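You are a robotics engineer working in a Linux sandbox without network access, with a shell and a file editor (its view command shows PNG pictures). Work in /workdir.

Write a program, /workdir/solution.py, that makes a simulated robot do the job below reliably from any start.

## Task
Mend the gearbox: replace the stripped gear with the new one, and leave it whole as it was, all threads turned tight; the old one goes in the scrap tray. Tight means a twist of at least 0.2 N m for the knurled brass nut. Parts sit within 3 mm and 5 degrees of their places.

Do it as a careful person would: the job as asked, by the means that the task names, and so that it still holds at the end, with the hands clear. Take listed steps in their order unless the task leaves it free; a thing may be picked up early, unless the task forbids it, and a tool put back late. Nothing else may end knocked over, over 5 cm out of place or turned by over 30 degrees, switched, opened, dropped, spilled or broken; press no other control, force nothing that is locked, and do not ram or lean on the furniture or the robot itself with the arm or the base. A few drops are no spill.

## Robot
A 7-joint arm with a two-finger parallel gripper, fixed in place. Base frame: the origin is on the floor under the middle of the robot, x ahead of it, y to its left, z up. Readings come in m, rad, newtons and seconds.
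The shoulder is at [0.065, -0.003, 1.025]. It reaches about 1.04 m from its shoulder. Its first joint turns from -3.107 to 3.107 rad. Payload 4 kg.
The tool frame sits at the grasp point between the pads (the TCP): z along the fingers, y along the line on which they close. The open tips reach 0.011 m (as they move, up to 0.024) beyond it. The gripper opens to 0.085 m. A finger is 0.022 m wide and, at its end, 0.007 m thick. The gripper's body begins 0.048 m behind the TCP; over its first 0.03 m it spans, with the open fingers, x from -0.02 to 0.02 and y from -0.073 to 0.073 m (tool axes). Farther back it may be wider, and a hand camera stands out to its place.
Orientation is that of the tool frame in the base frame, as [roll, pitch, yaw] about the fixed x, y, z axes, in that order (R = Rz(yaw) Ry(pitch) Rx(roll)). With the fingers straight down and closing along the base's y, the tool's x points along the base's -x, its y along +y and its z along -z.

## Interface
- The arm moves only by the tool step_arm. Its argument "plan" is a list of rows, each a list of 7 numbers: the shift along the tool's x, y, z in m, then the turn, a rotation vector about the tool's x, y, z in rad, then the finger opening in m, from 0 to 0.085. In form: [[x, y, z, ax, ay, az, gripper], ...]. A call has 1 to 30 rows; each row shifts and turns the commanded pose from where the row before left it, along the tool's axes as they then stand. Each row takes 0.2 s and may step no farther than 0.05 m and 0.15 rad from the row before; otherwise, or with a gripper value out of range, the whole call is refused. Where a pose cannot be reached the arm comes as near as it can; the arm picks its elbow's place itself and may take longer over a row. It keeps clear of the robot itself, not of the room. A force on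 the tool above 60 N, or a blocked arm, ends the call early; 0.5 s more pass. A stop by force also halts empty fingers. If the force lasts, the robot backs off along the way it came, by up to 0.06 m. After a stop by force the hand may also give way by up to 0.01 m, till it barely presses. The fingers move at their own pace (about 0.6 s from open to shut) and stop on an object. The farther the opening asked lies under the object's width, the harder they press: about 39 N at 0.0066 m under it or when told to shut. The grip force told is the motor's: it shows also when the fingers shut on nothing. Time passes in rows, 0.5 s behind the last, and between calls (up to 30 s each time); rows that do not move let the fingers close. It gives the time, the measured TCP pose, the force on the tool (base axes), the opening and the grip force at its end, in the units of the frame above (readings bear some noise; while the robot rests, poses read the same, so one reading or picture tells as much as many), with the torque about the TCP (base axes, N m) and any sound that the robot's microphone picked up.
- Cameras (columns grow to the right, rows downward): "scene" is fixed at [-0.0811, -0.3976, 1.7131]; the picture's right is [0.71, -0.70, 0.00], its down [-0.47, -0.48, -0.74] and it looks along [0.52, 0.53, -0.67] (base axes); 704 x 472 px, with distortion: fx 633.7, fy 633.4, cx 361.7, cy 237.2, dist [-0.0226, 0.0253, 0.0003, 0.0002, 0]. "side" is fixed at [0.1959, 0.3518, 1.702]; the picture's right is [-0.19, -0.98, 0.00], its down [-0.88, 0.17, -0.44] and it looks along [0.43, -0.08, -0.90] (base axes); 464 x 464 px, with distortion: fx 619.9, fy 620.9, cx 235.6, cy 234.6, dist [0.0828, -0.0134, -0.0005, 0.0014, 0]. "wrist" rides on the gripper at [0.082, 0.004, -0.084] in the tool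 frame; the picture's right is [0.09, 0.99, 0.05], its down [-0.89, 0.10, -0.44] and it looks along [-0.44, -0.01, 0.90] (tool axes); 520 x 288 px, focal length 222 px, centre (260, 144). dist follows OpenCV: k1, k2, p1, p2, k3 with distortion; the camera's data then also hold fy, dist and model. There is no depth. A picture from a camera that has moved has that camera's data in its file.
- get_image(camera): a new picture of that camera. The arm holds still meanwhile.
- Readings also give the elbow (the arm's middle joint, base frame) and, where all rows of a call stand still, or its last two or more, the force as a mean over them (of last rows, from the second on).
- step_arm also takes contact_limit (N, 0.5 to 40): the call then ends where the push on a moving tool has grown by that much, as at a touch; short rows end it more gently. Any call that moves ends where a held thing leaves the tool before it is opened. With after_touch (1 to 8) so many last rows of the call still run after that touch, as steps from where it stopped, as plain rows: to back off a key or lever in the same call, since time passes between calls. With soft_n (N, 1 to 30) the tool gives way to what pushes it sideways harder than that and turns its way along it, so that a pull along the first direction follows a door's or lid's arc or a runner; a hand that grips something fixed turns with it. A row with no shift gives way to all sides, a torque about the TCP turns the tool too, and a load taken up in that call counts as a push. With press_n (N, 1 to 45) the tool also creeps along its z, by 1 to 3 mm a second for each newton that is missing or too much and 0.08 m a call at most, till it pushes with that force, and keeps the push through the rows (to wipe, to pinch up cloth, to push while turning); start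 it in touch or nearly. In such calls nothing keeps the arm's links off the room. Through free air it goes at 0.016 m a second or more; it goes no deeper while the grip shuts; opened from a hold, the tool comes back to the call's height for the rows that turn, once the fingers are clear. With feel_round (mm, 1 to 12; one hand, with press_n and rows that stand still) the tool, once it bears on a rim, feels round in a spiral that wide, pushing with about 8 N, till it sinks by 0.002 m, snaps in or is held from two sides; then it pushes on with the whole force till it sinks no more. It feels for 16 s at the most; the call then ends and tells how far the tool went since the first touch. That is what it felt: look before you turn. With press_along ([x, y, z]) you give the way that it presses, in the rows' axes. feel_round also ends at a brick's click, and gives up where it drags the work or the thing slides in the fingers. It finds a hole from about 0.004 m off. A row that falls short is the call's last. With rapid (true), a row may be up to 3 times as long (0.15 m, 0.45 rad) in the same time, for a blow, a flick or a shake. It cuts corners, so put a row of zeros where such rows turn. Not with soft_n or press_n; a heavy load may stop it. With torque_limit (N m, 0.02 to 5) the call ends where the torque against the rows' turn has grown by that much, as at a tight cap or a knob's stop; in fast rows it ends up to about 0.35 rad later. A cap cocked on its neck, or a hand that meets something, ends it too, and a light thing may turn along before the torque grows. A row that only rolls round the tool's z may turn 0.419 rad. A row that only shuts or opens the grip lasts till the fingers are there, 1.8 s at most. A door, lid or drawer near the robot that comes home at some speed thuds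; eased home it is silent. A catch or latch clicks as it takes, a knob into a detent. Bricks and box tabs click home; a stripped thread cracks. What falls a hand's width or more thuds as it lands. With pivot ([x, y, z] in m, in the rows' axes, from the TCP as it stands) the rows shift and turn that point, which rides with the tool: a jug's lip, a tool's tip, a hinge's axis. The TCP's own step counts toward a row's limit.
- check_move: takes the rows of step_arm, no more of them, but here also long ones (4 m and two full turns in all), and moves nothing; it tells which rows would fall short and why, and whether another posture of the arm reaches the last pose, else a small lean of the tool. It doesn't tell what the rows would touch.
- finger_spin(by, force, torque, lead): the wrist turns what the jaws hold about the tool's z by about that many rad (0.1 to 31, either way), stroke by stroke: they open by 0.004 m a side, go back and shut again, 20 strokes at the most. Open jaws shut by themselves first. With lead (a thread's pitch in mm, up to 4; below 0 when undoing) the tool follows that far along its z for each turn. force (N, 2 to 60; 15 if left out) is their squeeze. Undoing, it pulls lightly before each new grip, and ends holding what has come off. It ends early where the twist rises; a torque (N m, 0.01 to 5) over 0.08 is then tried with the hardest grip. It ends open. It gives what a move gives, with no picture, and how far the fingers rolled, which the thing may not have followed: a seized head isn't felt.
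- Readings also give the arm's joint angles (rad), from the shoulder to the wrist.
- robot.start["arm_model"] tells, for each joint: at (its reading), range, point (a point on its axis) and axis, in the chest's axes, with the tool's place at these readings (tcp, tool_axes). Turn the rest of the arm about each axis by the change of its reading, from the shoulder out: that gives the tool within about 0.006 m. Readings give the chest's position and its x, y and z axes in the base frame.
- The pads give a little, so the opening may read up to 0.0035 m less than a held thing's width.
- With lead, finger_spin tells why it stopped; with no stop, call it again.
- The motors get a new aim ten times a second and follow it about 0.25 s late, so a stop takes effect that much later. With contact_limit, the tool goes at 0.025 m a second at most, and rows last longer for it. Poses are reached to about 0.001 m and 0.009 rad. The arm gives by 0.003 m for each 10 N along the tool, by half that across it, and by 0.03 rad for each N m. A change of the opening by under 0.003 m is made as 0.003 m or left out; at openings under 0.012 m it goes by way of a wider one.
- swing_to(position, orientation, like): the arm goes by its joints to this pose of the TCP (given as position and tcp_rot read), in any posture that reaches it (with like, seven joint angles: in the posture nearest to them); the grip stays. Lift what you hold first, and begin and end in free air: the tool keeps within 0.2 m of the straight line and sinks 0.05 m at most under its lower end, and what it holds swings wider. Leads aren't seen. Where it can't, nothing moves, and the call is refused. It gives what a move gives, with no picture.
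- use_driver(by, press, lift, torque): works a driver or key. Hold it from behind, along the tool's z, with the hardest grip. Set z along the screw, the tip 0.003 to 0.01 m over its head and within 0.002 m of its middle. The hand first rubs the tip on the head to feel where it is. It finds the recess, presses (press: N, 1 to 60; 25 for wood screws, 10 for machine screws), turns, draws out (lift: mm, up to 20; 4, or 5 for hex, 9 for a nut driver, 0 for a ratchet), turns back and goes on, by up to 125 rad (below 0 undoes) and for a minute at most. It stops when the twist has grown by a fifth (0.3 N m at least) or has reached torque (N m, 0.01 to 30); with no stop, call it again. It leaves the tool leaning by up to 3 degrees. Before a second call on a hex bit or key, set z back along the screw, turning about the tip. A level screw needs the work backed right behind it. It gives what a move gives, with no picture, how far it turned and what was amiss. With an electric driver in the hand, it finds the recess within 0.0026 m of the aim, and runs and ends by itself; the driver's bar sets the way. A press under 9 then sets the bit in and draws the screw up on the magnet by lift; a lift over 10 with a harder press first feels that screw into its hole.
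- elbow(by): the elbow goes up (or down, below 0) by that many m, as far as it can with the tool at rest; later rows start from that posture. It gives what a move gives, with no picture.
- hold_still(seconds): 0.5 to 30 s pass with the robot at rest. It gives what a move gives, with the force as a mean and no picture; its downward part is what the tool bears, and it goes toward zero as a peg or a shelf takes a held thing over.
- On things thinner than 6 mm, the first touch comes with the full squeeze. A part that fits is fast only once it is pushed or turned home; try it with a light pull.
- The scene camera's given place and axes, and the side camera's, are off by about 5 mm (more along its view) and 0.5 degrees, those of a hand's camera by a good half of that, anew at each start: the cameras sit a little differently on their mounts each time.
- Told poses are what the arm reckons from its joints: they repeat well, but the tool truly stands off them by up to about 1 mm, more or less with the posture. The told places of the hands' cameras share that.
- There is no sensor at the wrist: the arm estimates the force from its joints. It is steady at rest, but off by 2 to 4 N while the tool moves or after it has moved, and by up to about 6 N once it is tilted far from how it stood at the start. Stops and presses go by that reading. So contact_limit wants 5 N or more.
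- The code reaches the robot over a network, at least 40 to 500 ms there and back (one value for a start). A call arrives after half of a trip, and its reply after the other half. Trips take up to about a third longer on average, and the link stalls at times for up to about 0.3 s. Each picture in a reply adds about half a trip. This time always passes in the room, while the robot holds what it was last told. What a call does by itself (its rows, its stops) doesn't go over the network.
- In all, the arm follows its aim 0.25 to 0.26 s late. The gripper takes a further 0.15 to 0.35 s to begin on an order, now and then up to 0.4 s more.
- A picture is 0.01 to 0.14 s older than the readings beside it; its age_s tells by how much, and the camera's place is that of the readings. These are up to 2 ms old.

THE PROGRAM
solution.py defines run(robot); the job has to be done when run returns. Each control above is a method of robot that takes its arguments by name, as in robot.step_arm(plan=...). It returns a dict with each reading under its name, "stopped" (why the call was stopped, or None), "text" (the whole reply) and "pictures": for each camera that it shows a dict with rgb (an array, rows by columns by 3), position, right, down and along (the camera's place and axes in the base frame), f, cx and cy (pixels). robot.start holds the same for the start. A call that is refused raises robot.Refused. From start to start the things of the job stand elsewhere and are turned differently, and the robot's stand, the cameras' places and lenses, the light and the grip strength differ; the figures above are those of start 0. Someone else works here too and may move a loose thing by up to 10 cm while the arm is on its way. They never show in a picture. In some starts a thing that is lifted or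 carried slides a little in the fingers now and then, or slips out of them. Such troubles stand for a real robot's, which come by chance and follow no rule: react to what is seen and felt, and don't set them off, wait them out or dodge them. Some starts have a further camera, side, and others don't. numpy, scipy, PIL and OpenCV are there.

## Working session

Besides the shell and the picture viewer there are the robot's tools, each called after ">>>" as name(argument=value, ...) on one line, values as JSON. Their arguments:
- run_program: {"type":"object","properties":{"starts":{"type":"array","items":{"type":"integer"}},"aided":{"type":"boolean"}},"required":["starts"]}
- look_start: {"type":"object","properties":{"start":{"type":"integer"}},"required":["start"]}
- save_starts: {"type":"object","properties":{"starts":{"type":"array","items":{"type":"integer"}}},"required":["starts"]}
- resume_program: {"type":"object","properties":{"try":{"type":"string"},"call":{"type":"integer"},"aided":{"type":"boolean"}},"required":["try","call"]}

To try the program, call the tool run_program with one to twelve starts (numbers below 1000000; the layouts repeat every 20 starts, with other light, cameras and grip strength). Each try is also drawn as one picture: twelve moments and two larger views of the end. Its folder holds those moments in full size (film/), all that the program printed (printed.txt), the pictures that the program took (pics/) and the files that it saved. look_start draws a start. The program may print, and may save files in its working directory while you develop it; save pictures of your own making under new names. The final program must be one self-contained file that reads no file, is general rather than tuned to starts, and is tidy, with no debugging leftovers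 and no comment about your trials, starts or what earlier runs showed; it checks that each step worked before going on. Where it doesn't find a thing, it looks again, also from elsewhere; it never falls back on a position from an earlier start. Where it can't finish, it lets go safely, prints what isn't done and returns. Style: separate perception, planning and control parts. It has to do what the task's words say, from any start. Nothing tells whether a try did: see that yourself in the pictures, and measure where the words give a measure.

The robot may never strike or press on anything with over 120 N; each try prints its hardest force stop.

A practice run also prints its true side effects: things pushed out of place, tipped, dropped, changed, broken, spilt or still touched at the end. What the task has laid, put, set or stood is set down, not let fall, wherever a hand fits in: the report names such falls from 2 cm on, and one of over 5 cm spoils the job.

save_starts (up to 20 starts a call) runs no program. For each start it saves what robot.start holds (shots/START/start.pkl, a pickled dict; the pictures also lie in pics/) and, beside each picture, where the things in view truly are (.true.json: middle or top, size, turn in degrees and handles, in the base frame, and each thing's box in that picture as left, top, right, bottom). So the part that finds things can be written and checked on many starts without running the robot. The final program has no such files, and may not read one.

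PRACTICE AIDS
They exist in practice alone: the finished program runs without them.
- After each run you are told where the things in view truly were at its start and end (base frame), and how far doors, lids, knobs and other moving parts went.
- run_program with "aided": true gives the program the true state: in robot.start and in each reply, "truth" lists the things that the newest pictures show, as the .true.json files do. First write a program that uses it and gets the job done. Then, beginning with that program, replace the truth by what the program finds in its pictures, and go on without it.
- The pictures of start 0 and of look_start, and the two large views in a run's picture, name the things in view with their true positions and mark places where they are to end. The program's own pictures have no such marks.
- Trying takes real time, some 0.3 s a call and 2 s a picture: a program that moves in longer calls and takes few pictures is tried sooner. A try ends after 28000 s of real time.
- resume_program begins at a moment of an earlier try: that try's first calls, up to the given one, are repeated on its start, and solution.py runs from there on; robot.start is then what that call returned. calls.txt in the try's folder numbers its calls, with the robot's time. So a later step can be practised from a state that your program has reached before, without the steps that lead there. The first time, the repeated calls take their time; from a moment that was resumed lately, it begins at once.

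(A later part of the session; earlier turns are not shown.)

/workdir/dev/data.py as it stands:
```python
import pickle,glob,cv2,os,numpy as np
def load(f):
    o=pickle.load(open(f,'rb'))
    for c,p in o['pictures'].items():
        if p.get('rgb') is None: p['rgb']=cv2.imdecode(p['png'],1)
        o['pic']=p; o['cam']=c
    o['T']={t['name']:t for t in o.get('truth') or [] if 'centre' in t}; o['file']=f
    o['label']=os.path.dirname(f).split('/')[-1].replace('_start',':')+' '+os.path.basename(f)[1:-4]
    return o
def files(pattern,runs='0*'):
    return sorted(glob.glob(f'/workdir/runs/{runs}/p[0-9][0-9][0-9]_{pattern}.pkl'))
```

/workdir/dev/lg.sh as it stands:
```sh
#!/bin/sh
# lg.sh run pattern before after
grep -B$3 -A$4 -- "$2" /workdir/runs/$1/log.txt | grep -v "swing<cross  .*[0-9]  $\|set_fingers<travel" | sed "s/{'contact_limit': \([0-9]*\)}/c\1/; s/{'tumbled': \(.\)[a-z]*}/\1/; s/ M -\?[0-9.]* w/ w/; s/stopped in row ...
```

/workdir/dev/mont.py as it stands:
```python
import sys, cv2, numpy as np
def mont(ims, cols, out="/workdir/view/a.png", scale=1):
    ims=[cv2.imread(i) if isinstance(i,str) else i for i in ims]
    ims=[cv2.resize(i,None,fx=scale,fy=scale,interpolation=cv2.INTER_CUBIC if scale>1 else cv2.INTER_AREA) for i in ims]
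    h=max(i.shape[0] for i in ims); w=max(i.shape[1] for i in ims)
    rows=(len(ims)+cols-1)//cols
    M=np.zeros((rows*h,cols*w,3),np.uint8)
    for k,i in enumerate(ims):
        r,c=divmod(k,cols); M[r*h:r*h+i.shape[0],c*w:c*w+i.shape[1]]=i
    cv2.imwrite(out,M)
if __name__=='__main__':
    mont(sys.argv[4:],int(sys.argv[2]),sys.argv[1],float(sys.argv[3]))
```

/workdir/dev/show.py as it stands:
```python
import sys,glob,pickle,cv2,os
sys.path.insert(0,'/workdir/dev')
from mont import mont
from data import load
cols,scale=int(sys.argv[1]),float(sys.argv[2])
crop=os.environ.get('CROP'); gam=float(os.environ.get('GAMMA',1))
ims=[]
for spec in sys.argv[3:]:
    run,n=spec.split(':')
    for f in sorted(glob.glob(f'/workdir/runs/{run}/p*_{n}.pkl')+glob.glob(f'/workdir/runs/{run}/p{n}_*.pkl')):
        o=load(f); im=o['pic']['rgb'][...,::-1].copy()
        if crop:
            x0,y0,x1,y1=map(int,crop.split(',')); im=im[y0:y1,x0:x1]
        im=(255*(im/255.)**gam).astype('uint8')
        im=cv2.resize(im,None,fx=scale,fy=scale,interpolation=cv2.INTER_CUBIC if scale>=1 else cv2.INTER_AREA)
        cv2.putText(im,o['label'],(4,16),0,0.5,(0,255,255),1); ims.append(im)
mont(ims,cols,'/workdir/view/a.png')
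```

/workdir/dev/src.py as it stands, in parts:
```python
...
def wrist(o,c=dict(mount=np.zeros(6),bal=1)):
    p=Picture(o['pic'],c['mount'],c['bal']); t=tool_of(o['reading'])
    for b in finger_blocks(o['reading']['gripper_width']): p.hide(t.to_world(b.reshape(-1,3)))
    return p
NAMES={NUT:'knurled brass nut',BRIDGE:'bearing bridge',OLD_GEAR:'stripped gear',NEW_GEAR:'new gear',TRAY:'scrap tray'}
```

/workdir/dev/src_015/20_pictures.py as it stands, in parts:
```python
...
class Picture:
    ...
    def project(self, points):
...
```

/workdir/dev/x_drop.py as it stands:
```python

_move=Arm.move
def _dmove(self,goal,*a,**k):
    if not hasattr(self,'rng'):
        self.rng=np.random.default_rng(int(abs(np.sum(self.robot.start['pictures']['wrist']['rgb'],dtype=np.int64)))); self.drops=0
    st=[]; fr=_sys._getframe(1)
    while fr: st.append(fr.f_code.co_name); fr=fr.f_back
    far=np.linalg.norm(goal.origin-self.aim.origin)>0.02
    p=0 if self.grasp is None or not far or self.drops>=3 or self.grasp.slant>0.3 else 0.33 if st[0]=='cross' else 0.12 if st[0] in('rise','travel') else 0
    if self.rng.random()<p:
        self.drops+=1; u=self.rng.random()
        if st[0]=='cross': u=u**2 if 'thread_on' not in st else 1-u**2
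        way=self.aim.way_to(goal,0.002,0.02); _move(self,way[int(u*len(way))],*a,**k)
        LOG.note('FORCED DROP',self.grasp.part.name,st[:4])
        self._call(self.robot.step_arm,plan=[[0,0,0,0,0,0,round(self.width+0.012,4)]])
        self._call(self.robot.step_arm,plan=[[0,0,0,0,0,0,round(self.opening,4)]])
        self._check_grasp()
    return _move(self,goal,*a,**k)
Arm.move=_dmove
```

>>> run_program(starts=[60,61,62,63,64,65,66,67,68,69,49,22], aided=true)

```text
start 60: the program ran to its end; ended at 866 s after 372 calls; force stops 0; side effects: none; picture: runs/020_start60/film.png
truly, at the start (base frame, m): output gear middle [0.556, 0.26, 0.78], turned -88.0 degrees; new gear middle [0.478, 0.107, 0.748], turned 82.0 degrees; bearing bridge middle [0.554, 0.311, 0.796], turned -88.0 degrees; knurled brass nut middle [0.554, 0.303, 0.81], turned 148.0 degrees; stripped gear middle [0.554, 0.303, 0.78], turned -88.0 degrees; scrap tray top [0.445, 0.222, 0.742], turned 143.0 degrees; scrap tray middle [0.445, 0.222, 0.749], turned 143.0 degrees
truly, at the end (base frame, m): output gear middle [0.555, 0.26, 0.78], turned -90.0 degrees; new gear middle [0.554, 0.303, 0.78], turned 46.0 degrees; bearing bridge middle [0.555, 0.31, 0.796], turned -88.0 degrees; knurled brass nut middle [0.554, 0.303, 0.808], turned -95.0 degrees; stripped gear middle [0.444, 0.221, 0.752], turned -88.0 degrees; scrap tray top [0.444, 0.221, 0.742], turned 143.0 degrees; scrap tray middle [0.444, 0.221, 0.749], turned 143.0 degrees; red lamp middle [0.545, -0.027, 0.751], turned -45.0 degrees
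Trying again: the bearing bridge is not between the pads.
Trying again: the bearing bridge is not between the pads.
Trying again: the new gear is not between the pads.
Done: the gearbox is mended and the stripped gear lies in the tray.
real 576 cpu 49

start 61: the program ran to its end; ended at 679 s after 239 calls; force stops 0; side effects: none; picture: runs/020_start61/film.png
truly, at the start (base frame, m): output gear middle [0.633, 0.218, 0.777], turned -93.0 degrees; new gear middle [0.628, 0.127, 0.744], turned -61.0 degrees; bearing bridge middle [0.636, 0.27, 0.793], turned -93.0 degrees; knurled brass nut middle [0.635, 0.263, 0.806], turned -93.0 degrees; stripped gear middle [0.635, 0.263, 0.777], turned -93.0 degrees; scrap tray top [0.616, -0.01, 0.738], turned -98.0 degrees
truly, at the end (base frame, m): output gear middle [0.633, 0.218, 0.777], turned -93.0 degrees; new gear middle [0.628, 0.127, 0.744], turned -61.0 degrees; bearing bridge middle [0.539, 0.347, 0.739], turned -93.0 degrees; knurled brass nut middle [0.528, 0.128, 0.741], turned -50.0 degrees; stripped gear middle [0.626, 0.245, 0.791], turned 12.0 degrees; scrap tray top [0.616, -0.01, 0.738], turned -98.0 degrees; square pillar middle [0.708, -0.097, 0.801], turned -116.0 degrees; pillar stand middle [0.708, -0.097, 0.744], turned -116.0 degrees; scrap tray middle [0.616, -0.01, 0.745], turned -98.0 degrees; red lamp middle [0.589, -0.148, 0.746], turned -103.0 degrees; knurled nut middle [0.5, -0.104, 0.741], turned -63.0 degrees; lap clock middle [0.724, -0.318, 0.759], turned -125.0 degrees; gate foot middle [0.618, -0.303, 0.753], turned -116.0 degrees; clock stand middle [0.724, -0.318, 0.741], turned -125.0 degrees
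Trying again: a move was cut short: the hand is held back.
Trying again: the stripped gear is not between the pads.
Stopped, as the stripped gear is nowhere to be seen. Not done: put the stripped gear in the tray; fit the new gear; put the bridge back; screw the nut tight; see that the stripped gear is still in the tray.
real 446 cpu 34

start 62: the program ran to its end; ended at 914 s after 291 calls; force stops 0; side effects: none; picture: runs/020_start62/film.png
truly, at the start (base frame, m): output gear middle [0.524, 0.186, 0.787], turned -85.0 degrees; new gear middle [0.47, 0.064, 0.754], turned 40.0 degrees; bearing bridge middle [0.52, 0.237, 0.803], turned -85.0 degrees; knurled brass nut middle [0.521, 0.23, 0.815], turned -85.0 degrees; stripped gear middle [0.521, 0.23, 0.787], turned -85.0 degrees; scrap tray top [0.645, 0.102, 0.748], turned -113.0 degrees; red lamp middle [0.535, -0.091, 0.756], turned -134.0 degrees; square pillar middle [0.617, -0.169, 0.811], turned -84.0 degrees; knurled nut middle [0.479, -0.194, 0.751], turned -32.0 degrees; scrap tray middle [0.645, 0.102, 0.755], turned -113.0 degrees; pillar stand middle [0.617, -0.169, 0.754], turned -84.0 degrees; crossbar middle [0.439, -0.325, 0.754], turned -80.0 degrees
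truly, at the end (base frame, m): output gear middle [0.524, 0.186, 0.787], turned -85.0 degrees; new gear middle [0.521, 0.229, 0.787], turned 34.0 degrees; bearing bridge middle [0.52, 0.237, 0.803], turned -85.0 degrees; knurled brass nut middle [0.521, 0.23, 0.815], turned -41.0 degrees; stripped gear middle [0.645, 0.102, 0.758], turned -85.0 degrees; scrap tray top [0.645, 0.102, 0.748], turned -113.0 degrees; scrap tray middle [0.645, 0.102, 0.755], turned -113.0 degrees; red lamp middle [0.535, -0.091, 0.756], turned -134.0 degrees; square pillar middle [0.617, -0.169, 0.811], turned -84.0 degrees; leaflet middle [0.863, 0.154, 0.876], turned -80.0 degrees; pillar stand middle [0.617, -0.169, 0.754], turned -84.0 degrees; knurled nut middle [0.479, -0.194, 0.751], turned -32.0 degrees
Trying again: the bearing bridge is not between the pads.
Done: the gearbox is mended and the stripped gear lies in the tray.
real 590 cpu 35

start 63: the program ran to its end; ended at 1044 s after 383 calls; force stops 0; side effects: none; picture: runs/020_start63/film.png
truly, at the start (base frame, m): output gear middle [0.622, 0.335, 0.782], turned -85.0 degrees; new gear middle [0.664, 0.196, 0.751], turned 97.0 degrees; bearing bridge middle [0.618, 0.385, 0.798], turned -85.0 degrees; knurled brass nut middle [0.618, 0.378, 0.811], turned 26.0 degrees; stripped gear middle [0.618, 0.378, 0.782], turned -85.0 degrees; scrap tray top [0.534, 0.348, 0.744], turned -84.0 degrees; scrap tray middle [0.534, 0.348, 0.751], turned -84.0 degrees
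truly, at the end (base frame, m): output gear middle [0.622, 0.336, 0.782], turned -85.0 degrees; new gear middle [0.619, 0.378, 0.782], turned 96.0 degrees; bearing bridge middle [0.618, 0.385, 0.798], turned -84.0 degrees; knurled brass nut middle [0.618, 0.378, 0.81], turned -95.0 degrees; stripped gear middle [0.534, 0.347, 0.754], turned -85.0 degrees; scrap tray top [0.534, 0.348, 0.744], turned -84.0 degrees; scrap tray middle [0.534, 0.348, 0.751], turned -84.0 degrees
Trying again: the brass nut is not between the pads.
Trying again: the bearing bridge is not between the pads.
Trying again: the bearing bridge has to be gripped anew, squarely.
Trying again: the brass nut is not between the pads.
Trying again: the brass nut has to be gripped anew, squarely.
Done: the gearbox is mended and the stripped gear lies in the tray.
real 687 cpu 48

start 64: the program ran to its end; ended at 753 s after 358 calls; force stops 0; side effects: none; picture: runs/020_start64/film.png
truly, at the start (base frame, m): output gear middle [0.648, 0.286, 0.776], turned -87.0 degrees; new gear middle [0.565, 0.056, 0.746], turned 67.0 degrees; bearing bridge middle [0.646, 0.334, 0.791], turned -87.0 degrees; knurled brass nut middle [0.646, 0.327, 0.803], turned 18.0 degrees; stripped gear middle [0.646, 0.327, 0.776], turned -87.0 degrees; scrap tray top [0.66, 0.162, 0.74], turned 168.0 degrees
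truly, at the end (base frame, m): output gear middle [0.648, 0.286, 0.776], turned -87.0 degrees; new gear middle [0.579, 0.128, 0.746], turned -153.0 degrees; bearing bridge middle [0.589, 0.24, 0.741], turned -84.0 degrees; knurled brass nut middle [0.546, 0.343, 0.743], turned 167.0 degrees; stripped gear middle [0.67, 0.161, 0.75], turned 140.0 degrees; scrap tray top [0.671, 0.161, 0.74], turned 171.0 degrees; scrap tray middle [0.671, 0.161, 0.747], turned 171.0 degrees; square pillar middle [0.729, -0.082, 0.803], turned -124.0 degrees; knurled nut middle [0.51, -0.068, 0.743], turned -120.0 degrees; red lamp middle [0.632, -0.096, 0.749], turned -80.0 degrees; pillar stand middle [0.729, -0.082, 0.746], turned -124.0 degrees; leaflet middle [0.879, 0.371, 0.874], turned -86.0 degrees
Trying again: the stripped gear is not between the pads.
Trying again: the new gear is not between the pads.
Trying again: the new gear has to be gripped anew, squarely.
Trying again: the new gear has to be gripped anew, squarely.
Trying again: the new gear has been moved.
Trying again: the new gear has to be gripped anew, squarely.
Stopped, as the new gear can't be laid down. Not done: fit the new gear; put the bridge back; screw the nut tight; see that the stripped gear is still in the tray.
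real 521 cpu 41

start 65: the program ran to its end; ended at 924 s after 550 calls; force stops 0; side effects: none; picture: runs/020_start65/film.png
truly, at the start (base frame, m): output gear middle [0.685, 0.081, 0.777], turned -93.0 degrees; new gear middle [0.568, 0.038, 0.746], turned 123.0 degrees; bearing bridge middle [0.688, 0.129, 0.792], turned -93.0 degrees; knurled brass nut middle [0.688, 0.122, 0.804], turned -93.0 degrees; stripped gear middle [0.688, 0.122, 0.777], turned -93.0 degrees; scrap tray top [0.749, -0.04, 0.74], turned 39.0 degrees; knurled nut middle [0.517, -0.229, 0.743], turned -108.0 degrees; red lamp middle [0.58, -0.24, 0.747], turned -110.0 degrees; scrap tray middle [0.749, -0.04, 0.747], turned 39.0 degrees
truly, at the end (base frame, m): output gear middle [0.685, 0.081, 0.777], turned -94.0 degrees; new gear middle [0.688, 0.122, 0.777], turned 119.0 degrees; bearing bridge middle [0.688, 0.129, 0.792], turned -92.0 degrees; knurled brass nut middle [0.628, 0.317, 0.748], turned 76.0 degrees; stripped gear middle [0.749, -0.041, 0.75], turned -93.0 degrees; scrap tray top [0.749, -0.04, 0.74], turned 39.0 degrees; leaflet middle [0.977, 0.092, 0.862], turned -89.0 degrees; scrap tray middle [0.749, -0.04, 0.747], turned 39.0 degrees
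Trying again: the bearing bridge is not between the pads.
Trying again: the bearing bridge is not between the pads.
Trying again: the brass nut is not between the pads.
Trying again: the brass nut has been moved.
Trying again: the brass nut has been moved.
Trying again: the brass nut has been moved.
Trying again: the brass nut has been moved.
Trying again: the brass nut has been moved.
Trying again: the brass nut has been moved.
Trying again: the brass nut has been moved.
Trying again: the brass nut has been moved.
Trying again: the brass nut has been moved.
Trying again: the brass nut has been moved.
Trying again: the brass nut has been moved.
Stopped, as the brass nut didn't get there in 12 attempts. Not done: screw the nut tight; see that the stripped gear is still in the tray.
real 616 cpu 96

start 66: the program ran to its end; ended at 988 s after 472 calls; force stops 0; side effects: none; picture: runs/020_start66/film.png
truly, at the start (base frame, m): output gear middle [0.675, 0.163, 0.778], turned -90.0 degrees; new gear middle [0.793, 0.134, 0.746], turned 161.0 degrees; bearing bridge middle [0.675, 0.213, 0.794], turned -90.0 degrees; knurled brass nut middle [0.675, 0.205, 0.806], turned -178.0 degrees; stripped gear middle [0.675, 0.205, 0.778], turned -90.0 degrees; scrap tray top [0.704, 0.0, 0.74], turned -59.0 degrees; knurled nut middle [0.571, -0.135, 0.743], turned -75.0 degrees; red lamp middle [0.639, -0.12, 0.749], turned -40.0 degrees; scrap tray middle [0.704, 0.0, 0.746], turned -59.0 degrees
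truly, at the end (base frame, m): output gear middle [0.675, 0.163, 0.778], turned -89.0 degrees; new gear middle [0.675, 0.205, 0.778], turned 62.0 degrees; bearing bridge middle [0.675, 0.213, 0.794], turned -89.0 degrees; knurled brass nut middle [0.675, 0.205, 0.806], turned 85.0 degrees; stripped gear middle [0.704, 0.0, 0.75], turned -90.0 degrees; scrap tray top [0.704, 0.0, 0.74], turned -59.0 degrees; scrap tray middle [0.704, 0.0, 0.746], turned -59.0 degrees; red lamp middle [0.639, -0.12, 0.749], turned -40.0 degrees; knurled nut middle [0.571, -0.135, 0.743], turned -75.0 degrees; square pillar middle [0.797, -0.163, 0.803], turned -54.0 degrees; pillar stand middle [0.797, -0.163, 0.746], turned -54.0 degrees
Trying again: the new gear has to be gripped anew, squarely.
Trying again: the new gear is not between the pads.
Trying again: the new gear has to be gripped anew, squarely.
Trying again: the new gear is not between the pads.
Trying again: the brass nut is not between the pads.
Trying again: the brass nut has to be gripped anew, squarely.
Trying again: the brass nut has to be gripped anew, squarely.
Done: the gearbox is mended and the stripped gear lies in the tray.
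real 668 cpu 46

start 67: the program ran to its end; ended at 908 s after 331 calls; force stops 0; side effects: none; picture: runs/020_start67/film.png
truly, at the start (base frame, m): output gear middle [0.545, 0.275, 0.787], turned -86.0 degrees; new gear middle [0.464, 0.086, 0.756], turned 159.0 degrees; bearing bridge middle [0.542, 0.325, 0.803], turned -86.0 degrees; knurled brass nut middle [0.542, 0.317, 0.815], turned -86.0 degrees; stripped gear middle [0.542, 0.317, 0.787], turned -86.0 degrees; scrap tray top [0.58, 0.096, 0.75], turned -46.0 degrees
truly, at the end (base frame, m): output gear middle [0.545, 0.275, 0.787], turned -86.0 degrees; new gear middle [0.542, 0.317, 0.787], turned 169.0 degrees; bearing bridge middle [0.542, 0.324, 0.803], turned -86.0 degrees; knurled brass nut middle [0.542, 0.317, 0.815], turned 131.0 degrees; stripped gear middle [0.58, 0.098, 0.76], turned -86.0 degrees; scrap tray top [0.58, 0.096, 0.75], turned -46.0 degrees; square pillar middle [0.645, -0.026, 0.813], turned -71.0 degrees; scrap tray middle [0.58, 0.096, 0.756], turned -46.0 degrees; red lamp middle [0.531, -0.038, 0.758], turned -78.0 degrees; knurled nut middle [0.43, -0.074, 0.753], turned -124.0 degrees; pillar stand middle [0.645, -0.026, 0.756], turned -71.0 degrees
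Trying again: the bearing bridge is not between the pads.
Trying again: the new gear has been moved.
Trying again: the brass nut is not between the pads.
Trying again: the brass nut has to be gripped anew, squarely.
Done: the gearbox is mended and the stripped gear lies in the tray.
real 623 cpu 41

start 68: the program ran to its end; ended at 468 s after 194 calls; force stops 0; side effects: gd bridge on the floor; picture: runs/020_start68/film.png
truly, at the start (base frame, m): output gear middle [0.673, 0.167, 0.788], turned -92.0 degrees; new gear middle [0.602, -0.045, 0.757], turned 176.0 degrees; bearing bridge middle [0.675, 0.216, 0.803], turned -92.0 degrees; knurled brass nut middle [0.675, 0.209, 0.815], turned -92.0 degrees; stripped gear middle [0.675, 0.209, 0.788], turned -92.0 degrees; scrap tray top [0.7, 0.008, 0.751], turned -93.0 degrees
truly, at the end (base frame, m): output gear middle [0.673, 0.167, 0.788], turned -92.0 degrees; new gear middle [0.602, -0.045, 0.757], turned 176.0 degrees; bearing bridge middle [-0.01, -0.324, 0.011], turned 153.0 degrees; knurled brass nut middle [0.579, 0.155, 0.754], turned -120.0 degrees; stripped gear middle [0.675, 0.209, 0.788], turned -92.0 degrees; scrap tray top [0.7, 0.008, 0.751], turned -93.0 degrees; square pillar middle [0.766, -0.13, 0.814], turned -137.0 degrees; red lamp middle [0.623, -0.135, 0.759], turned -46.0 degrees; scrap tray middle [0.7, 0.008, 0.758], turned -93.0 degrees; pillar stand middle [0.766, -0.13, 0.757], turned -137.0 degrees; knurled nut middle [0.53, -0.131, 0.754], turned -85.0 degrees; leaflet middle [1.001, 0.07, 0.883], turned -86.0 degrees; gate foot middle [0.718, -0.37, 0.765], turned -84.0 degrees
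Trying again: the brass nut is not between the pads.
Trying again: the bearing bridge is not between the pads.
Stopped, as the bearing bridge is nowhere to be seen. Not done: take off the nut and the bridge; put the stripped gear in the tray; fit the new gear; put the bridge back; screw the nut tight; see that the stripped gear is still in the tray.
real 364 cpu 55

start 69: the program ran to its end; ended at 806 s after 349 calls; force stops 0; side effects: none; picture: runs/020_start69/film.png
truly, at the start (base frame, m): output gear middle [0.581, 0.135, 0.784], turned -95.0 degrees; new gear middle [0.516, 0.102, 0.752], turned 109.0 degrees; bearing bridge middle [0.586, 0.186, 0.8], turned -95.0 degrees; knurled brass nut middle [0.585, 0.178, 0.813], turned -94.0 degrees; stripped gear middle [0.585, 0.178, 0.784], turned -95.0 degrees; scrap tray top [0.712, -0.067, 0.746], turned -106.0 degrees; red lamp middle [0.514, -0.158, 0.753], turned -141.0 degrees; square pillar middle [0.644, -0.159, 0.809], turned -120.0 degrees
truly, at the end (base frame, m): output gear middle [0.581, 0.135, 0.784], turned -95.0 degrees; new gear middle [0.585, 0.178, 0.784], turned 159.0 degrees; bearing bridge middle [0.586, 0.186, 0.8], turned -95.0 degrees; knurled brass nut middle [0.585, 0.178, 0.812], turned -179.0 degrees; stripped gear middle [0.713, -0.068, 0.756], turned -21.0 degrees; scrap tray top [0.712, -0.067, 0.746], turned -106.0 degrees; square pillar middle [0.644, -0.159, 0.809], turned -120.0 degrees; scrap tray middle [0.712, -0.067, 0.753], turned -106.0 degrees; pillar stand middle [0.644, -0.159, 0.752], turned -120.0 degrees; red lamp middle [0.514, -0.158, 0.753], turned -141.0 degrees; leaflet middle [0.925, 0.044, 0.876], turned -98.0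 degrees; knurled nut middle [0.466, -0.233, 0.749], turned -70.0 degrees; lap clock middle [0.695, -0.36, 0.765], turned -93.0 degrees; clock stand middle [0.695, -0.36, 0.749], turned -93.0 degrees
Trying again: the stripped gear is not between the pads.
Trying again: the new gear has slid in the fingers.
Trying again: the bearing bridge is not between the pads.
Done: the gearbox is mended and the stripped gear lies in the tray.
real 516 cpu 28

start 49: the program ran to its end; ended at 975 s after 452 calls; force stops 0; side effects: none; picture: runs/020_start49/film.png
truly, at the start (base frame, m): output gear middle [0.581, 0.135, 0.784], turned -95.0 degrees; new gear middle [0.516, 0.102, 0.752], turned 109.0 degrees; bearing bridge middle [0.586, 0.186, 0.8], turned -95.0 degrees; knurled brass nut middle [0.585, 0.178, 0.813], turned -94.0 degrees; stripped gear middle [0.585, 0.178, 0.784], turned -95.0 degrees; scrap tray top [0.712, -0.067, 0.746], turned -106.0 degrees; red lamp middle [0.514, -0.158, 0.753], turned -141.0 degrees; square pillar middle [0.644, -0.159, 0.809], turned -120.0 degrees
truly, at the end (base frame, m): output gear middle [0.581, 0.135, 0.784], turned -95.0 degrees; new gear middle [0.585, 0.178, 0.784], turned 160.0 degrees; bearing bridge middle [0.586, 0.186, 0.8], turned -95.0 degrees; knurled brass nut middle [0.585, 0.178, 0.812], turned -93.0 degrees; stripped gear middle [0.709, -0.06, 0.756], turned -178.0 degrees; scrap tray top [0.713, -0.067, 0.746], turned -106.0 degrees; square pillar middle [0.644, -0.159, 0.809], turned -120.0 degrees; scrap tray middle [0.713, -0.067, 0.753], turned -106.0 degrees; leaflet middle [0.925, 0.044, 0.876], turned -98.0 degrees; pillar stand middle [0.644, -0.159, 0.752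], turned -120.0 degrees; red lamp middle [0.514, -0.158, 0.753], turned -141.0 degrees
Trying again: the stripped gear is not between the pads.
Trying again: the new gear has slid in the fingers.
Trying again: the bearing bridge is not between the pads.
Trying again: the brass nut is not between the pads.
Trying again: the brass nut has to be gripped anew, squarely.
Trying again: the brass nut has to be gripped anew, squarely.
Done: the gearbox is mended and the stripped gear lies in the tray.
real 620 cpu 45

start 22: the program ran to its end; ended at 766 s after 319 calls; force stops 0; side effects: none; picture: runs/020_start22/film.png
truly, at the start (base frame, m): output gear middle [0.525, 0.186, 0.787], turned -85.0 degrees; new gear middle [0.47, 0.064, 0.754], turned 40.0 degrees; bearing bridge middle [0.52, 0.237, 0.803], turned -85.0 degrees; knurled brass nut middle [0.521, 0.229, 0.815], turned -85.0 degrees; stripped gear middle [0.521, 0.229, 0.787], turned -85.0 degrees; scrap tray top [0.645, 0.102, 0.748], turned -113.0 degrees; square pillar middle [0.617, -0.169, 0.811], turned -84.0 degrees; red lamp middle [0.535, -0.092, 0.756], turned -134.0 degrees; knurled nut middle [0.479, -0.195, 0.751], turned -32.0 degrees; pillar stand middle [0.617, -0.169, 0.754], turned -84.0 degrees; crossbar middle [0.439, -0.325, 0.754], turned -80.0 degrees; scrap tray middle [0.645, 0.102, 0.755], turned -113.0 degrees; gate foot middle [0.613, -0.377, 0.761], turned -86.0 degrees; lap clock middle [0.714, -0.341, 0.769], turned -67.0 degrees; clock stand middle [0.714, -0.341, 0.751], turned -67.0 degrees
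truly, at the end (base frame, m): 
Trying again: the bearing bridge is not between the pads.
Trying again: the new gear is not between the pads.
Trying again: the new gear has to be gripped anew, squarely.
Stopped, as the new gear is nowhere to be seen. Not done: fit the new gear; put the bridge back; screw the nut tight; see that the stripped gear is still in the tray.
real 492 cpu 50
```

```bash
cd /workdir; dev/lg.sh 020_start68 "BRING bearing" 0 36 200
```

```text
  # === BRING bearing bridge park
  # grasp bearing bridge  ('[674.7 216.5 821.9 y88 t180]','G[0.0 -0.0 19.4 y180 t180]') 0.0s
93 319.3  rise<travel  [0.6126,0.1603,0.8509] [-3.14,-0.001,1.534] F [1.4,1.0,0.4] w 0.0853 0.0   
95 322.8  cross<travel  [0.6754,0.2163,0.8522] [-3.14,-0.002,1.526] F [1.3,2.0,0.1] w 0.0348 0.1   
96 323.6 swing_to swing<cross  [0.6753,0.2164,0.8519] [-3.14,-0.002,1.526] F [1.4,2.0,0.1] w 0.0348 0.0   
97 324.5  travel<take  [0.6748,0.2159,0.8476] [-3.14,-0.002,1.526] F [0.1,1.6,0.6] w 0.0348 0.1   
98 326.8  feel_to<take c6 [0.6751,0.216,0.8218] [-3.138,-0.002,1.526] F [1.1,-0.3,1.4] w 0.0348 0.0   
99 328.7  set_fingers<close_on  [0.6742,0.2165,0.8228] [-3.14,-0.002,1.526] F [1.4,0.3,3.2] w 0.0209 36.4   
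100 PIC 22 shift_of_load wrist bearing[0.675,0.217,0.803]y-92t0 stripped[0.675,0.209,0.788]y-92t0
  # shift_in_hand bearing bridge  0.0003 0.0s
101 331.4  feel_to<lift_free c25 [0.6749,0.2166,0.8507] [-3.14,-0.002,1.526] F [0.7,2.7,-1.4] w 0.0209 35.7   
  # parking  [576.9 272.5 770.6 y88 t180] 0.1s
102 332.3  rise<travel  [0.6749,0.2163,0.8534] [-3.14,-0.002,1.526] F [1.0,2.2,-0.9] w 0.0209 36.0   
103 333.2  cross<travel  [0.6144,0.2509,0.8531] [3.142,0.0,1.526] F [2.1,2.4,0.1] w 0.0209 36.4   
  # FORCED DROP bearing bridge ['cross','travel','park','bring']
104 334.4  cross<travel  [0.6145,0.251,0.8533] [-3.14,-0.002,1.526] F [2.5,2.6,-0.5] w 0.0331 0.1   
105 335.5  cross<travel  [0.6144,0.251,0.8532] [-3.14,-0.002,1.526] F [2.5,2.5,-0.6] w 0.0113 0.0 {'heard': 'thud'}  
  # PRINT Trying again: the bearing bridge is not between the pads.
106 336.7  set_fingers<let_go  [0.6144,0.251,0.8532] [-3.14,-0.002,1.526] F [2.5,2.5,-0.5] w 0.0351 0.0   
107 338.1  release<free_hand  [0.6148,0.2511,0.878] [-3.14,-0.002,1.526] F [1.1,1.0,-0.6] w 0.0351 0.0   
109 340.8  cross<travel  [0.6312,0.1905,0.8463] [-3.14,-0.003,1.529] F [-0.4,3.1,0.3] w 0.0853 0.0   
110 341.6 swing_to swing<cross  [0.6312,0.1905,0.8468] [-3.141,-0.002,1.527] F [-0.8,3.0,-0.3] w 0.0853 0.1   
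111 PIC 23 look_at wrist 
112 342.9  cross<travel  [0.5406,0.2382,0.8401] [3.138,0.0,1.527] F [0.8,1.5,-0.1] w 0.0853 0.0   
113 343.7 swing_to swing<cross  [0.5411,0.2384,0.8399] [3.142,-0.002,1.527] F [0.2,1.1,-0.2] w 0.0853 0.0   
114 344.4  travel<look_at  [0.5411,0.2382,0.8314] [3.142,-0.002,1.527] F [1.5,1.7,1.2] w 0.0853 0.0   
115 PIC 24 look_at wrist 
116 345.9  cross<travel  [0.6481,0.2562,0.8312] [-3.138,0.0,1.527] F [-0.5,2.0,1.0] w 0.0853 0.1   
117 346.7 swing_to swing<cross  [0.6481,0.2561,0.8313] [-3.142,-0.002,1.527] F [-0.8,1.3,0.4] w 0.0853 0.1   
118 PIC 25 look_at wrist 
  # best_match bearing bridge F (0.1405,'[484.2 283.9 751.3 y88 t0]') 0.6s
  # best_match bearing bridge T (0.3376,'[487.4 165.0 757.3 y87 t105]') 7.8s
119 356.0  rise<travel  [0.6478,0.2569,0.8399] [-3.142,-0.002,1.529] F [1.1,0.7,-1.0] w 0.0853 0.0   
120 357.4  cross<travel  [0.6407,0.1983,0.942] [-3.142,-0.003,1.529] F [0.5,1.8,-1.0] w 0.0853 0.1   
121 358.1 swing_to swing<cross  [0.6411,0.1985,0.9416] [-3.142,-0.002,1.527] F [-0.1,2.1,-0.8] w 0.0853 0.1   
```

```bash
cd /workdir; dev/lg.sh 020_start61 "held back" 8 5 230;  dev/lg.sh 020_start61 "stripped gear is not" 8 60 200 | grep -v "cross<travel\|swing\|PIC"
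```

```text
61 386.9 finger_spin _spin<unscrew {'by': -31.0,'force': 40,'lead': -1.0} [0.6353,0.2614,0.8326] [3.142,-0.018,1.627] F [0.1,-0.5,1.3] w 0.0385 0.1 {'fingers rolled': -7.47,'strokes': 5}  
62 403.8 finger_spin _spin<unscrew {'by': -31.0,'force': 40,'lead': -1.0} [0.6355,0.2609,0.8379] [3.128,0.003,-2.744] F [-0.3,-0.8,0.2] w 0.0253 50.2 {'fingers rolled': -1.937,'strokes': 3} it has come off its thread and is still 
63 407.6  _unwind<unscrew  [0.6349,0.2614,0.8365] [3.127,0.0,1.449] F [-1.3,1.4,-2.2] w 0.0248 49.7   
64 408.7 elbow _unwind<unscrew {'by': 0.2} [0.6349,0.2614,0.8365] [3.127,0.0,1.447] F [-1.2,1.3,-2.6] w 0.0253 50.3 {'out of reach,approached as far as the arm can': 'row 1'}  
65 409.7  set_fingers<close_on  [0.6349,0.2614,0.8365] [3.127,-0.002,1.447] F [-1.2,1.3,-2.4] w 0.0253 50.2   
66 411.0  feel_to<lift_free c25 [0.6349,0.2614,0.8366] [3.127,-0.002,1.447] F [2.7,3.2,-13.8] w 0.0253 49.6   
  # parking  [527.8 126.8 758.9 y87 t180] 0.1s
67 412.1  rise<travel  [0.6349,0.2614,0.8366] [3.129,-0.002,1.446] F [3.2,3.5,-15.1] w 0.0253 50.1   
  # PRINT Trying again: a move was cut short: the hand is held back.
68 413.5  feel_to<lift_free c25 [0.635,0.2614,0.8367] [3.135,0.0,1.447] F [8.4,5.7,-19.5] w 0.0253 49.6   
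69 415.7  set_fingers<let_go  [0.6351,0.2614,0.8368] [3.135,0.0,1.445] F [0.4,-1.3,0.8] w 0.0393 0.0   
70 416.7  rise<travel  [0.6347,0.2604,0.8586] [3.128,0.003,1.454] F [0.2,-0.2,1.2] w 0.0393 0.0   
72 419.7  cross<travel  [0.6587,0.1992,0.9024] [3.14,-0.002,1.52] F [-0.3,0.3,1.0] w 0.0853 0.0   
  # shift_in_hand stripped gear  0.0006 0.0s
140 528.2  feel_to<lift_free c25 [0.635,0.2612,0.8515] [-3.14,-0.002,1.515] F [-0.2,-0.7,0.2] w 0.02 39.5   
  # scrapping  [614.8 -10.9 771.2 y87 t180] 0.0s
141 529.2  rise<travel  [0.6352,0.2613,0.8538] [-3.14,-0.002,1.515] F [-0.5,-0.3,0.7] w 0.02 39.9   
  # FORCED DROP stripped gear ['cross','travel','scrap','bring']
  # PRINT Trying again: the stripped gear is not between the pads.
145 534.7  set_fingers<let_go  [0.6348,0.2575,0.8532] [-3.14,-0.002,1.515] F [-1.0,-0.1,1.4] w 0.0335 0.2   
146 536.3  release<free_hand  [0.6352,0.2574,0.879] [-3.141,-0.003,1.515] F [-0.3,-0.4,1.6] w 0.0335 0.0   
147 537.5  rise<travel  [0.6345,0.2574,0.9089] [-3.14,-0.002,1.515] F [-0.8,-1.7,1.0] w 0.0335 0.0   
154 547.6  travel<look_at  [0.5366,0.0006,0.8638] [-3.14,0.0,1.517] F [-1.4,0.3,1.3] w 0.0853 0.0   
  # best_match scrap tray F (0.8318,'[614.6 -10.8 744.4 y82 t0]') 0.2s
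  # on_stud stripped gear  None 0.0s
  # best_match stripped gear F (0.3213,'[526.6 132.7 737.6 y0 t0]') 0.2s
  # best_match stripped gear T (0.3116,'[623.4 238.7 778.7 y-0 t115]') 3.5s
  # on_stud stripped gear  None 0.0s
  # best_match stripped gear F (0.3087,'[528.5 133.5 737.6 y-0 t0]') 0.4s
  # best_match stripped gear T (0.4737,'[533.1 133.5 746.6 y-22 t64]') 3.0s
  # on_stud stripped gear  None 0.0s
  # best_match stripped gear F (0.3256,'[526.6 133.1 737.6 y0 t0]') 0.3s
  # best_match stripped gear T (0.4623,'[532.0 132.4 744.6 y-19 t60]') 2.8s
183 588.2  rise<survey  [0.6269,0.2784,1.0648] [3.14,0.0,1.515] F [0.2,-1.0,0.1] w 0.0853 0.1   
184 589.6  cross<survey  [0.656,0.2088,1.0645] [-3.14,-0.002,1.515] F [-0.3,-0.6,0.6] w 0.0853 0.0   
187 593.0  cross<survey  [0.6675,0.0624,1.0651] [-3.14,0.0,1.515] F [0.2,0.1,0.6] w 0.0853 0.0   
190 596.1  cross<survey  [0.5308,0.0704,1.0644] [3.138,0.0,1.515] F [0.2,-0.5,2.4] w 0.0853 0.2   
193 600.3  cross<survey  [0.5168,0.2577,1.0652] [-3.142,0.0,1.515] F [-0.3,0.5,0.9] w 0.0853 0.2   
```

```bash
cd /workdir; dev/lg.sh 020_start61 "BRING brass nut park" 0 14 250 | tail -9; grep -h "come off" runs/020*/log.txt | cut -c1-10,100-260; python3 dev/show.py 3 1 020_start68:23 020_start68:24 020_start68:25 020_start68:26 020_start68:27 020_start68:28
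```

```text
57 102.1  feel_to<take c6 [0.6353,0.2612,0.8231] [-3.138,0.001,1.518] F [-0.2,0.2,1.1] w 0.0387 0.1   
58 179.5 finger_spin _spin<unscrew {'by': -31.0,'force': 40,'lead': -1.0} [0.6357,0.2616,0.8261] [-3.133,-0.006,-2.847] F [-0.2,-1.3,0.7] w 0.0385 0.0 {'fingers rolled': -14.486,'strokes': 6}  ('q',[0.188,1.051,-0.613,1.004,0.564,1.239,2.705])
59 251.4 finger_spin _spin<unscrew {'by': -31.0,'force': 40,'lead': -1.0} [0.6351,0.2614,0.8281] [-3.137,0.005,-2.672] F [-0.3,-0.9,0.6] w 0.0385 0.0 {'fingers rolled': -12.741,'strokes': 5}  ('q',[0.161,1.056,-0.681,1.023,0.625,1.239,2.845])
60 323.1 finger_spin _spin<unscrew {'by': -31.0,'force': 40,'lead': -1.0} [0.6354,0.2614,0.8307] [3.133,0.007,-2.679] F [-1.0,-0.9,1.1] w 0.0385 0.1 {'fingers rolled': -12.566,'strokes': 5}  ('q',[0.147,1.059,-0.702,1.019,0.627,1.246,2.843])
61 386.9 finger_spin _spin<unscrew {'by': -31.0,'force': 40,'lead': -1.0} [0.6353,0.2614,0.8326] [3.142,-0.018,1.627] F [0.1,-0.5,1.3] w 0.0385 0.1 {'fingers rolled': -7.47,'strokes': 5}  
62 403.8 finger_spin _spin<unscrew {'by': -31.0,'force': 40,'lead': -1.0} [0.6355,0.2609,0.8379] [3.128,0.003,-2.744] F [-0.3,-0.8,0.2] w 0.0253 50.2 {'fingers rolled': -1.937,'strokes': 3} it has come off its thread and is still held ('q',[0.147,1.0
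63 407.6  _unwind<unscrew  [0.6349,0.2614,0.8365] [3.127,0.0,1.449] F [-1.3,1.4,-2.2] w 0.0248 49.7   
64 408.7 elbow _unwind<unscrew {'by': 0.2} [0.6349,0.2614,0.8365] [3.127,0.0,1.447] F [-1.2,1.3,-2.6] w 0.0253 50.3 {'out of reach,approached as far as the arm can': 'row 1'}  
65 409.7  set_fingers<close_on  [0.6349,0.2614,0.8365] [3.127,-0.002,1.447] F [-1.2,1.3,-2.4] w 0.0253 50.2   
61 366.4 f] [3.14, -0.002, -2.367] F [0.9, 0.2, -0.8] M 0.13 w 0.0256 39.6 {'fingers rolled': -6.283, 'strokes': 3} it has come off its thread and is still held ('q', [-0.
59 267.8 f [3.134, 0.007, -2.538] F [-1.2, 0.6, 0.1] M -0.14 w 0.0252 41.7 {'fingers rolled': -3.142, 'strokes': 2} it has come off its thread and is still held ('q', [-0.
59 250.7 f] [3.136, 0.014, -2.426] F [1.7, -0.4, 0.5] M -0.02 w 0.025 39.6 {'fingers rolled': -12.566, 'strokes': 5} it has come off its thread and is still held ('q', [0.
62 403.8 f] [3.128, 0.003, -2.744] F [-0.3, -0.8, 0.2] M -0.06 w 0.0253 50.2 {'fingers rolled': -1.937, 'strokes': 3} it has come off its thread and is still held ('q', [0
82 441.3 f[3.124, -0.037, -2.85] F [0.2, -1.0, 0.3] M 0.12 w 0.0253 50.4 {'fingers rolled': -1.92, 'strokes': 2} it has come off its thread and is still held ('q', [0.25, 
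67 383.0 f [3.138, -0.002, -2.382] F [-2.5, -1.3, -2.6] M -0.18 w 0.0252 38.2 {'fingers rolled': -9.425, 'strokes': 4} it has come off its thread and is still held ('q', [
60 318.7 f] [3.135, 0.0, -2.709] F [0.7, -1.5, 0.5] M -0.05 w 0.024 54.6 {'fingers rolled': -9.425, 'strokes': 4} it has come off its thread and is still held ('q', [0.424
60 322.7 f] [3.136, -0.012, -2.728] F [-0.2, 0.8, -1.3] M 0.03 w 0.0232 47.6 {'fingers rolled': -3.142, 'strokes': 2} it has come off its thread and is still held ('q', [0
59 294.4 f] [3.135, 0.002, -3.028] F [1.4, 1.1, -3.0] M -0.05 w 0.0245 42.5 {'fingers rolled': -9.425, 'strokes': 4} it has come off its thread and is still held ('q', [-0
59 290.9 f [3.135, 0.016, -2.952] F [-0.6, -0.6, -0.5] M -0.03 w 0.0248 41.8 {'fingers rolled': -9.425, 'strokes': 4} it has come off its thread and is still held ('q', [0
61 339.8 f] [3.13, 0.001, -2.36] F [-1.3, 1.0, 0.2] M -0.22 w 0.0249 51.1 {'fingers rolled': -3.142, 'strokes': 2} it has come off its thread and is still held ('q', [0.17
59 280.4 f] [3.142, -0.003, -2.836] F [0.9, 1.5, -0.3] M -0.02 w 0.0244 42.5 {'fingers rolled': -9.425, 'strokes': 4} it has come off its thread and is still held ('q', [0
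60 266.8 f3.14, -0.007, -2.529] F [-0.4, 0.6, -2.0] M -0.25 w 0.0252 44.2 {'fingers rolled': -3.142, 'strokes': 2} it has come off its thread and is still held ('q', [-0.0Traceback (most recent call last):
  File "/workdir/dev/show.py", line 17, in <module>
    mont(ims,cols,'/workdir/view/a.png')
    ~~~~^^^^^^^^^^^^^^^^^^^^^^^^^^^^^^^^
  File "/workdir/dev/mont.py", line 5, in mont
    h=max(i.shape[0] for i in ims); w=max(i.shape[1] for i in ims)
ValueError: max() iterable argument is empty
```

View /workdir/view/a.png

```text
The path /workdir/view/a.png does not exist. Please provide a valid path.
```

```bash
cd /workdir; cat dev/show.py; python3 dev/show.py 3 1 020_start68:023 020_start68:024 020_start68:025 020_start68:026 020_start68:027 020_start68:028
```

```text
import sys,glob,pickle,cv2,os
sys.path.insert(0,'/workdir/dev')
from mont import mont
from data import load
cols,scale=int(sys.argv[1]),float(sys.argv[2])
crop=os.environ.get('CROP'); gam=float(os.environ.get('GAMMA',1))
ims=[]
for spec in sys.argv[3:]:
    run,n=spec.split(':')
    for f in sorted(glob.glob(f'/workdir/runs/{run}/p*_{n}.pkl')+glob.glob(f'/workdir/runs/{run}/p{n}_*.pkl')):
        o=load(f); im=o['pic']['rgb'][...,::-1].copy()
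        if crop:
            x0,y0,x1,y1=map(int,crop.split(',')); im=im[y0:y1,x0:x1]
        im=(255*(im/255.)**gam).astype('uint8')
        im=cv2.resize(im,None,fx=scale,fy=scale,interpolation=cv2.INTER_CUBIC if scale>=1 else cv2.INTER_AREA)
        cv2.putText(im,o['label'],(4,16),0,0.5,(0,255,255),1); ims.append(im)
mont(ims,cols,'/workdir/view/a.png')
```

View /workdir/view/a.png

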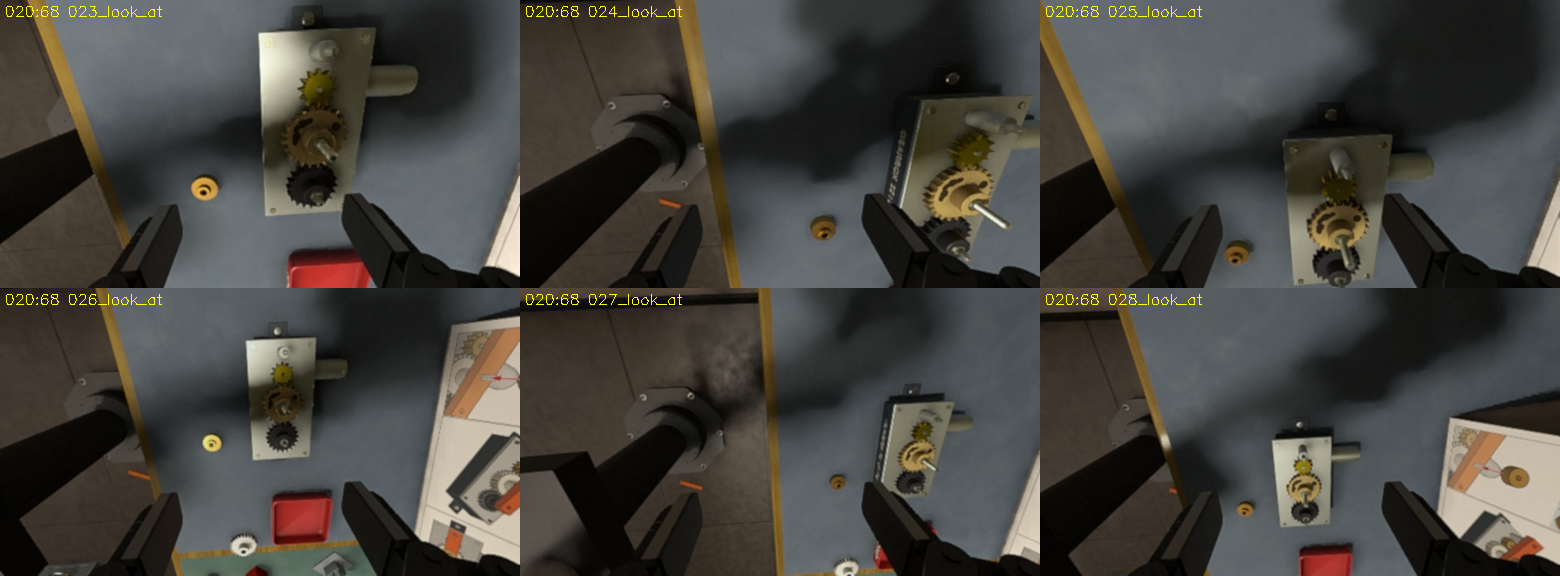

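```bash
cd /workdir; for r in 61 22 65 64; do echo $r; grep -n "FORCED\|PRINT\|PIC" runs/020_start$r/log.txt | awk '/PIC/{printf "%s ", $3; next}{print ""; print}' | cut -c1-150 | grep -v '^$' | tail -22; done
```

```text
61
0 1 2 3 4 5 6 7 8 9 10 11 12 13 14 15 
75:  # PRINT Trying again: a move was cut short: the hand is held back.
16 17 18 19 20 21 22 23 24 25 
165:  # FORCED DROP stripped gear ['cross', 'travel', 'scrap', 'bring']
168:  # PRINT Trying again: the stripped gear is not between the pads.
26 27 28 29 30 31 32 33 34 35 36 37 38 39 40 41 42 43 44 45 46 47 48 49 50 51 52 53 54 
280:  # PRINT Stopped, as the stripped gear is nowhere to be seen. Not done: put the stripped gear in the tray; fit the new gear; put the bridge back;
281:  # PRINT real 446 cpu 34
22
0 1 2 3 4 5 6 7 8 9 10 11 12 13 14 15 16 17 18 
104:  # FORCED DROP bearing bridge ['cross', 'travel', 'park', 'bring']
107:  # PRINT Trying again: the bearing bridge is not between the pads.
19 20 21 22 23 24 25 26 27 28 29 30 31 32 33 34 35 36 37 38 39 40 
231:  # FORCED DROP new gear ['cross', 'travel', 'thread_on', 'fit']
234:  # PRINT Trying again: the new gear is not between the pads.
41 42 43 44 45 46 47 48 
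274:  # PRINT Trying again: the new gear has to be gripped anew, squarely.
49 50 51 52 53 54 55 56 57 58 59 60 61 62 63 64 65 66 67 68 69 70 71 72 73 74 75 
382:  # PRINT Stopped, as the new gear is nowhere to be seen. Not done: fit the new gear; put the bridge back; screw the nut tight; see that the strip
383:  # PRINT real 492 cpu 50
65
88 89 90 91 
464:  # PRINT Trying again: the brass nut has been moved.
92 93 94 95 
488:  # PRINT Trying again: the brass nut has been moved.
96 97 98 99 
512:  # PRINT Trying again: the brass nut has been moved.
100 101 102 103 
535:  # PRINT Trying again: the brass nut has been moved.
104 105 106 107 
558:  # PRINT Trying again: the brass nut has been moved.
108 109 110 111 
582:  # PRINT Trying again: the brass nut has been moved.
112 113 114 115 
606:  # PRINT Trying again: the brass nut has been moved.
116 117 118 119 
630:  # PRINT Trying again: the brass nut has been moved.
120 121 122 123 
654:  # PRINT Trying again: the brass nut has been moved.
124 125 126 127 
678:  # PRINT Trying again: the brass nut has been moved.
679:  # PRINT Stopped, as the brass nut didn't get there in 12 attempts. Not done: screw the nut tight; see that the stripped gear is still in the tra
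681:  # PRINT real 616 cpu 96
64
0 1 2 3 4 5 6 7 8 9 10 11 12 13 14 15 16 17 18 19 20 21 22 23 
140:  # FORCED DROP stripped gear ['cross', 'travel', 'scrap', 'bring']
143:  # PRINT Trying again: the stripped gear is not between the pads.
24 25 26 27 28 29 30 31 32 33 34 35 36 37 38 39 40 41 42 43 
251:  # FORCED DROP new gear ['cross', 'travel', 'thread_on', 'fit']
254:  # PRINT Trying again: the new gear is not between the pads.
44 45 46 47 48 49 50 51 
296:  # PRINT Trying again: the new gear has to be gripped anew, squarely.
52 53 54 55 56 
333:  # PRINT Trying again: the new gear has to be gripped anew, squarely.
57 58 59 60 61 62 63 
385:  # PRINT Trying again: the new gear has been moved.
64 65 66 67 68 
420:  # PRINT Trying again: the new gear has to be gripped anew, squarely.
432:  # PRINT Stopped, as the new gear can't be laid down. Not done: fit the new gear; put the bridge back; screw the nut tight; see that the stripped
446:  # PRINT real 521 cpu 41
```

```bash
cd /workdir; cat > dev/pz.py <<'E'
# pz.py cols size part RUN:first-last ... : crops round a part's true place
import sys; sys.path.insert(0,'/workdir/dev')
from src import *
cols,size,part=int(sys.argv[1]),int(sys.argv[2]),None; ims=[]
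for spec in sys.argv[3:]:
    if ':' not in spec: part=globals()[spec]; continue
    run,r=spec.split(':'); c=None
    for k in eval('['+','.join('*range(%s,%s+1)'%(x.split('-')[0],x.split('-')[-1]) for x in r.split(','))+']'):
        o=load(glob.glob('/workdir/runs/%s/p%03d_*'%(run,k))[0]); p=wrist(o); t=o['T'].get(NAMES[part])
        if t: c=np.array(t['centre'])
        if c is None: continue
        px=p.project(c); h=1.9*part.half[0]*222/((c-p.eye)@p.axes[:,2])+8; s=size/2/h
        im=cv2.warpAffine(o['pic']['rgb'],np.array([[s,0,-(px[0]-h)*s],[0,s,-(px[1]-h)*s]]),(size,size),flags=cv2.INTER_CUBIC)
        im=(255*(im/255.)**0.75).astype(np.uint8)[...,::-1].copy(); cv2.putText(im,o['label'][4:15]+(' t%s'%t['tilt'] if t else ''),(3,12),0,0.4,(0,255,255),1); ims.append(im)
mont(ims,cols)
E
python3 dev/pz.py 7 220 OLD_GEAR 020_start61:28-31 NUT 020_start65:88-91 NEW_GEAR 020_start22:41-53 020_start64:44-46,50-56,60-68
```

```text
(no output)
```

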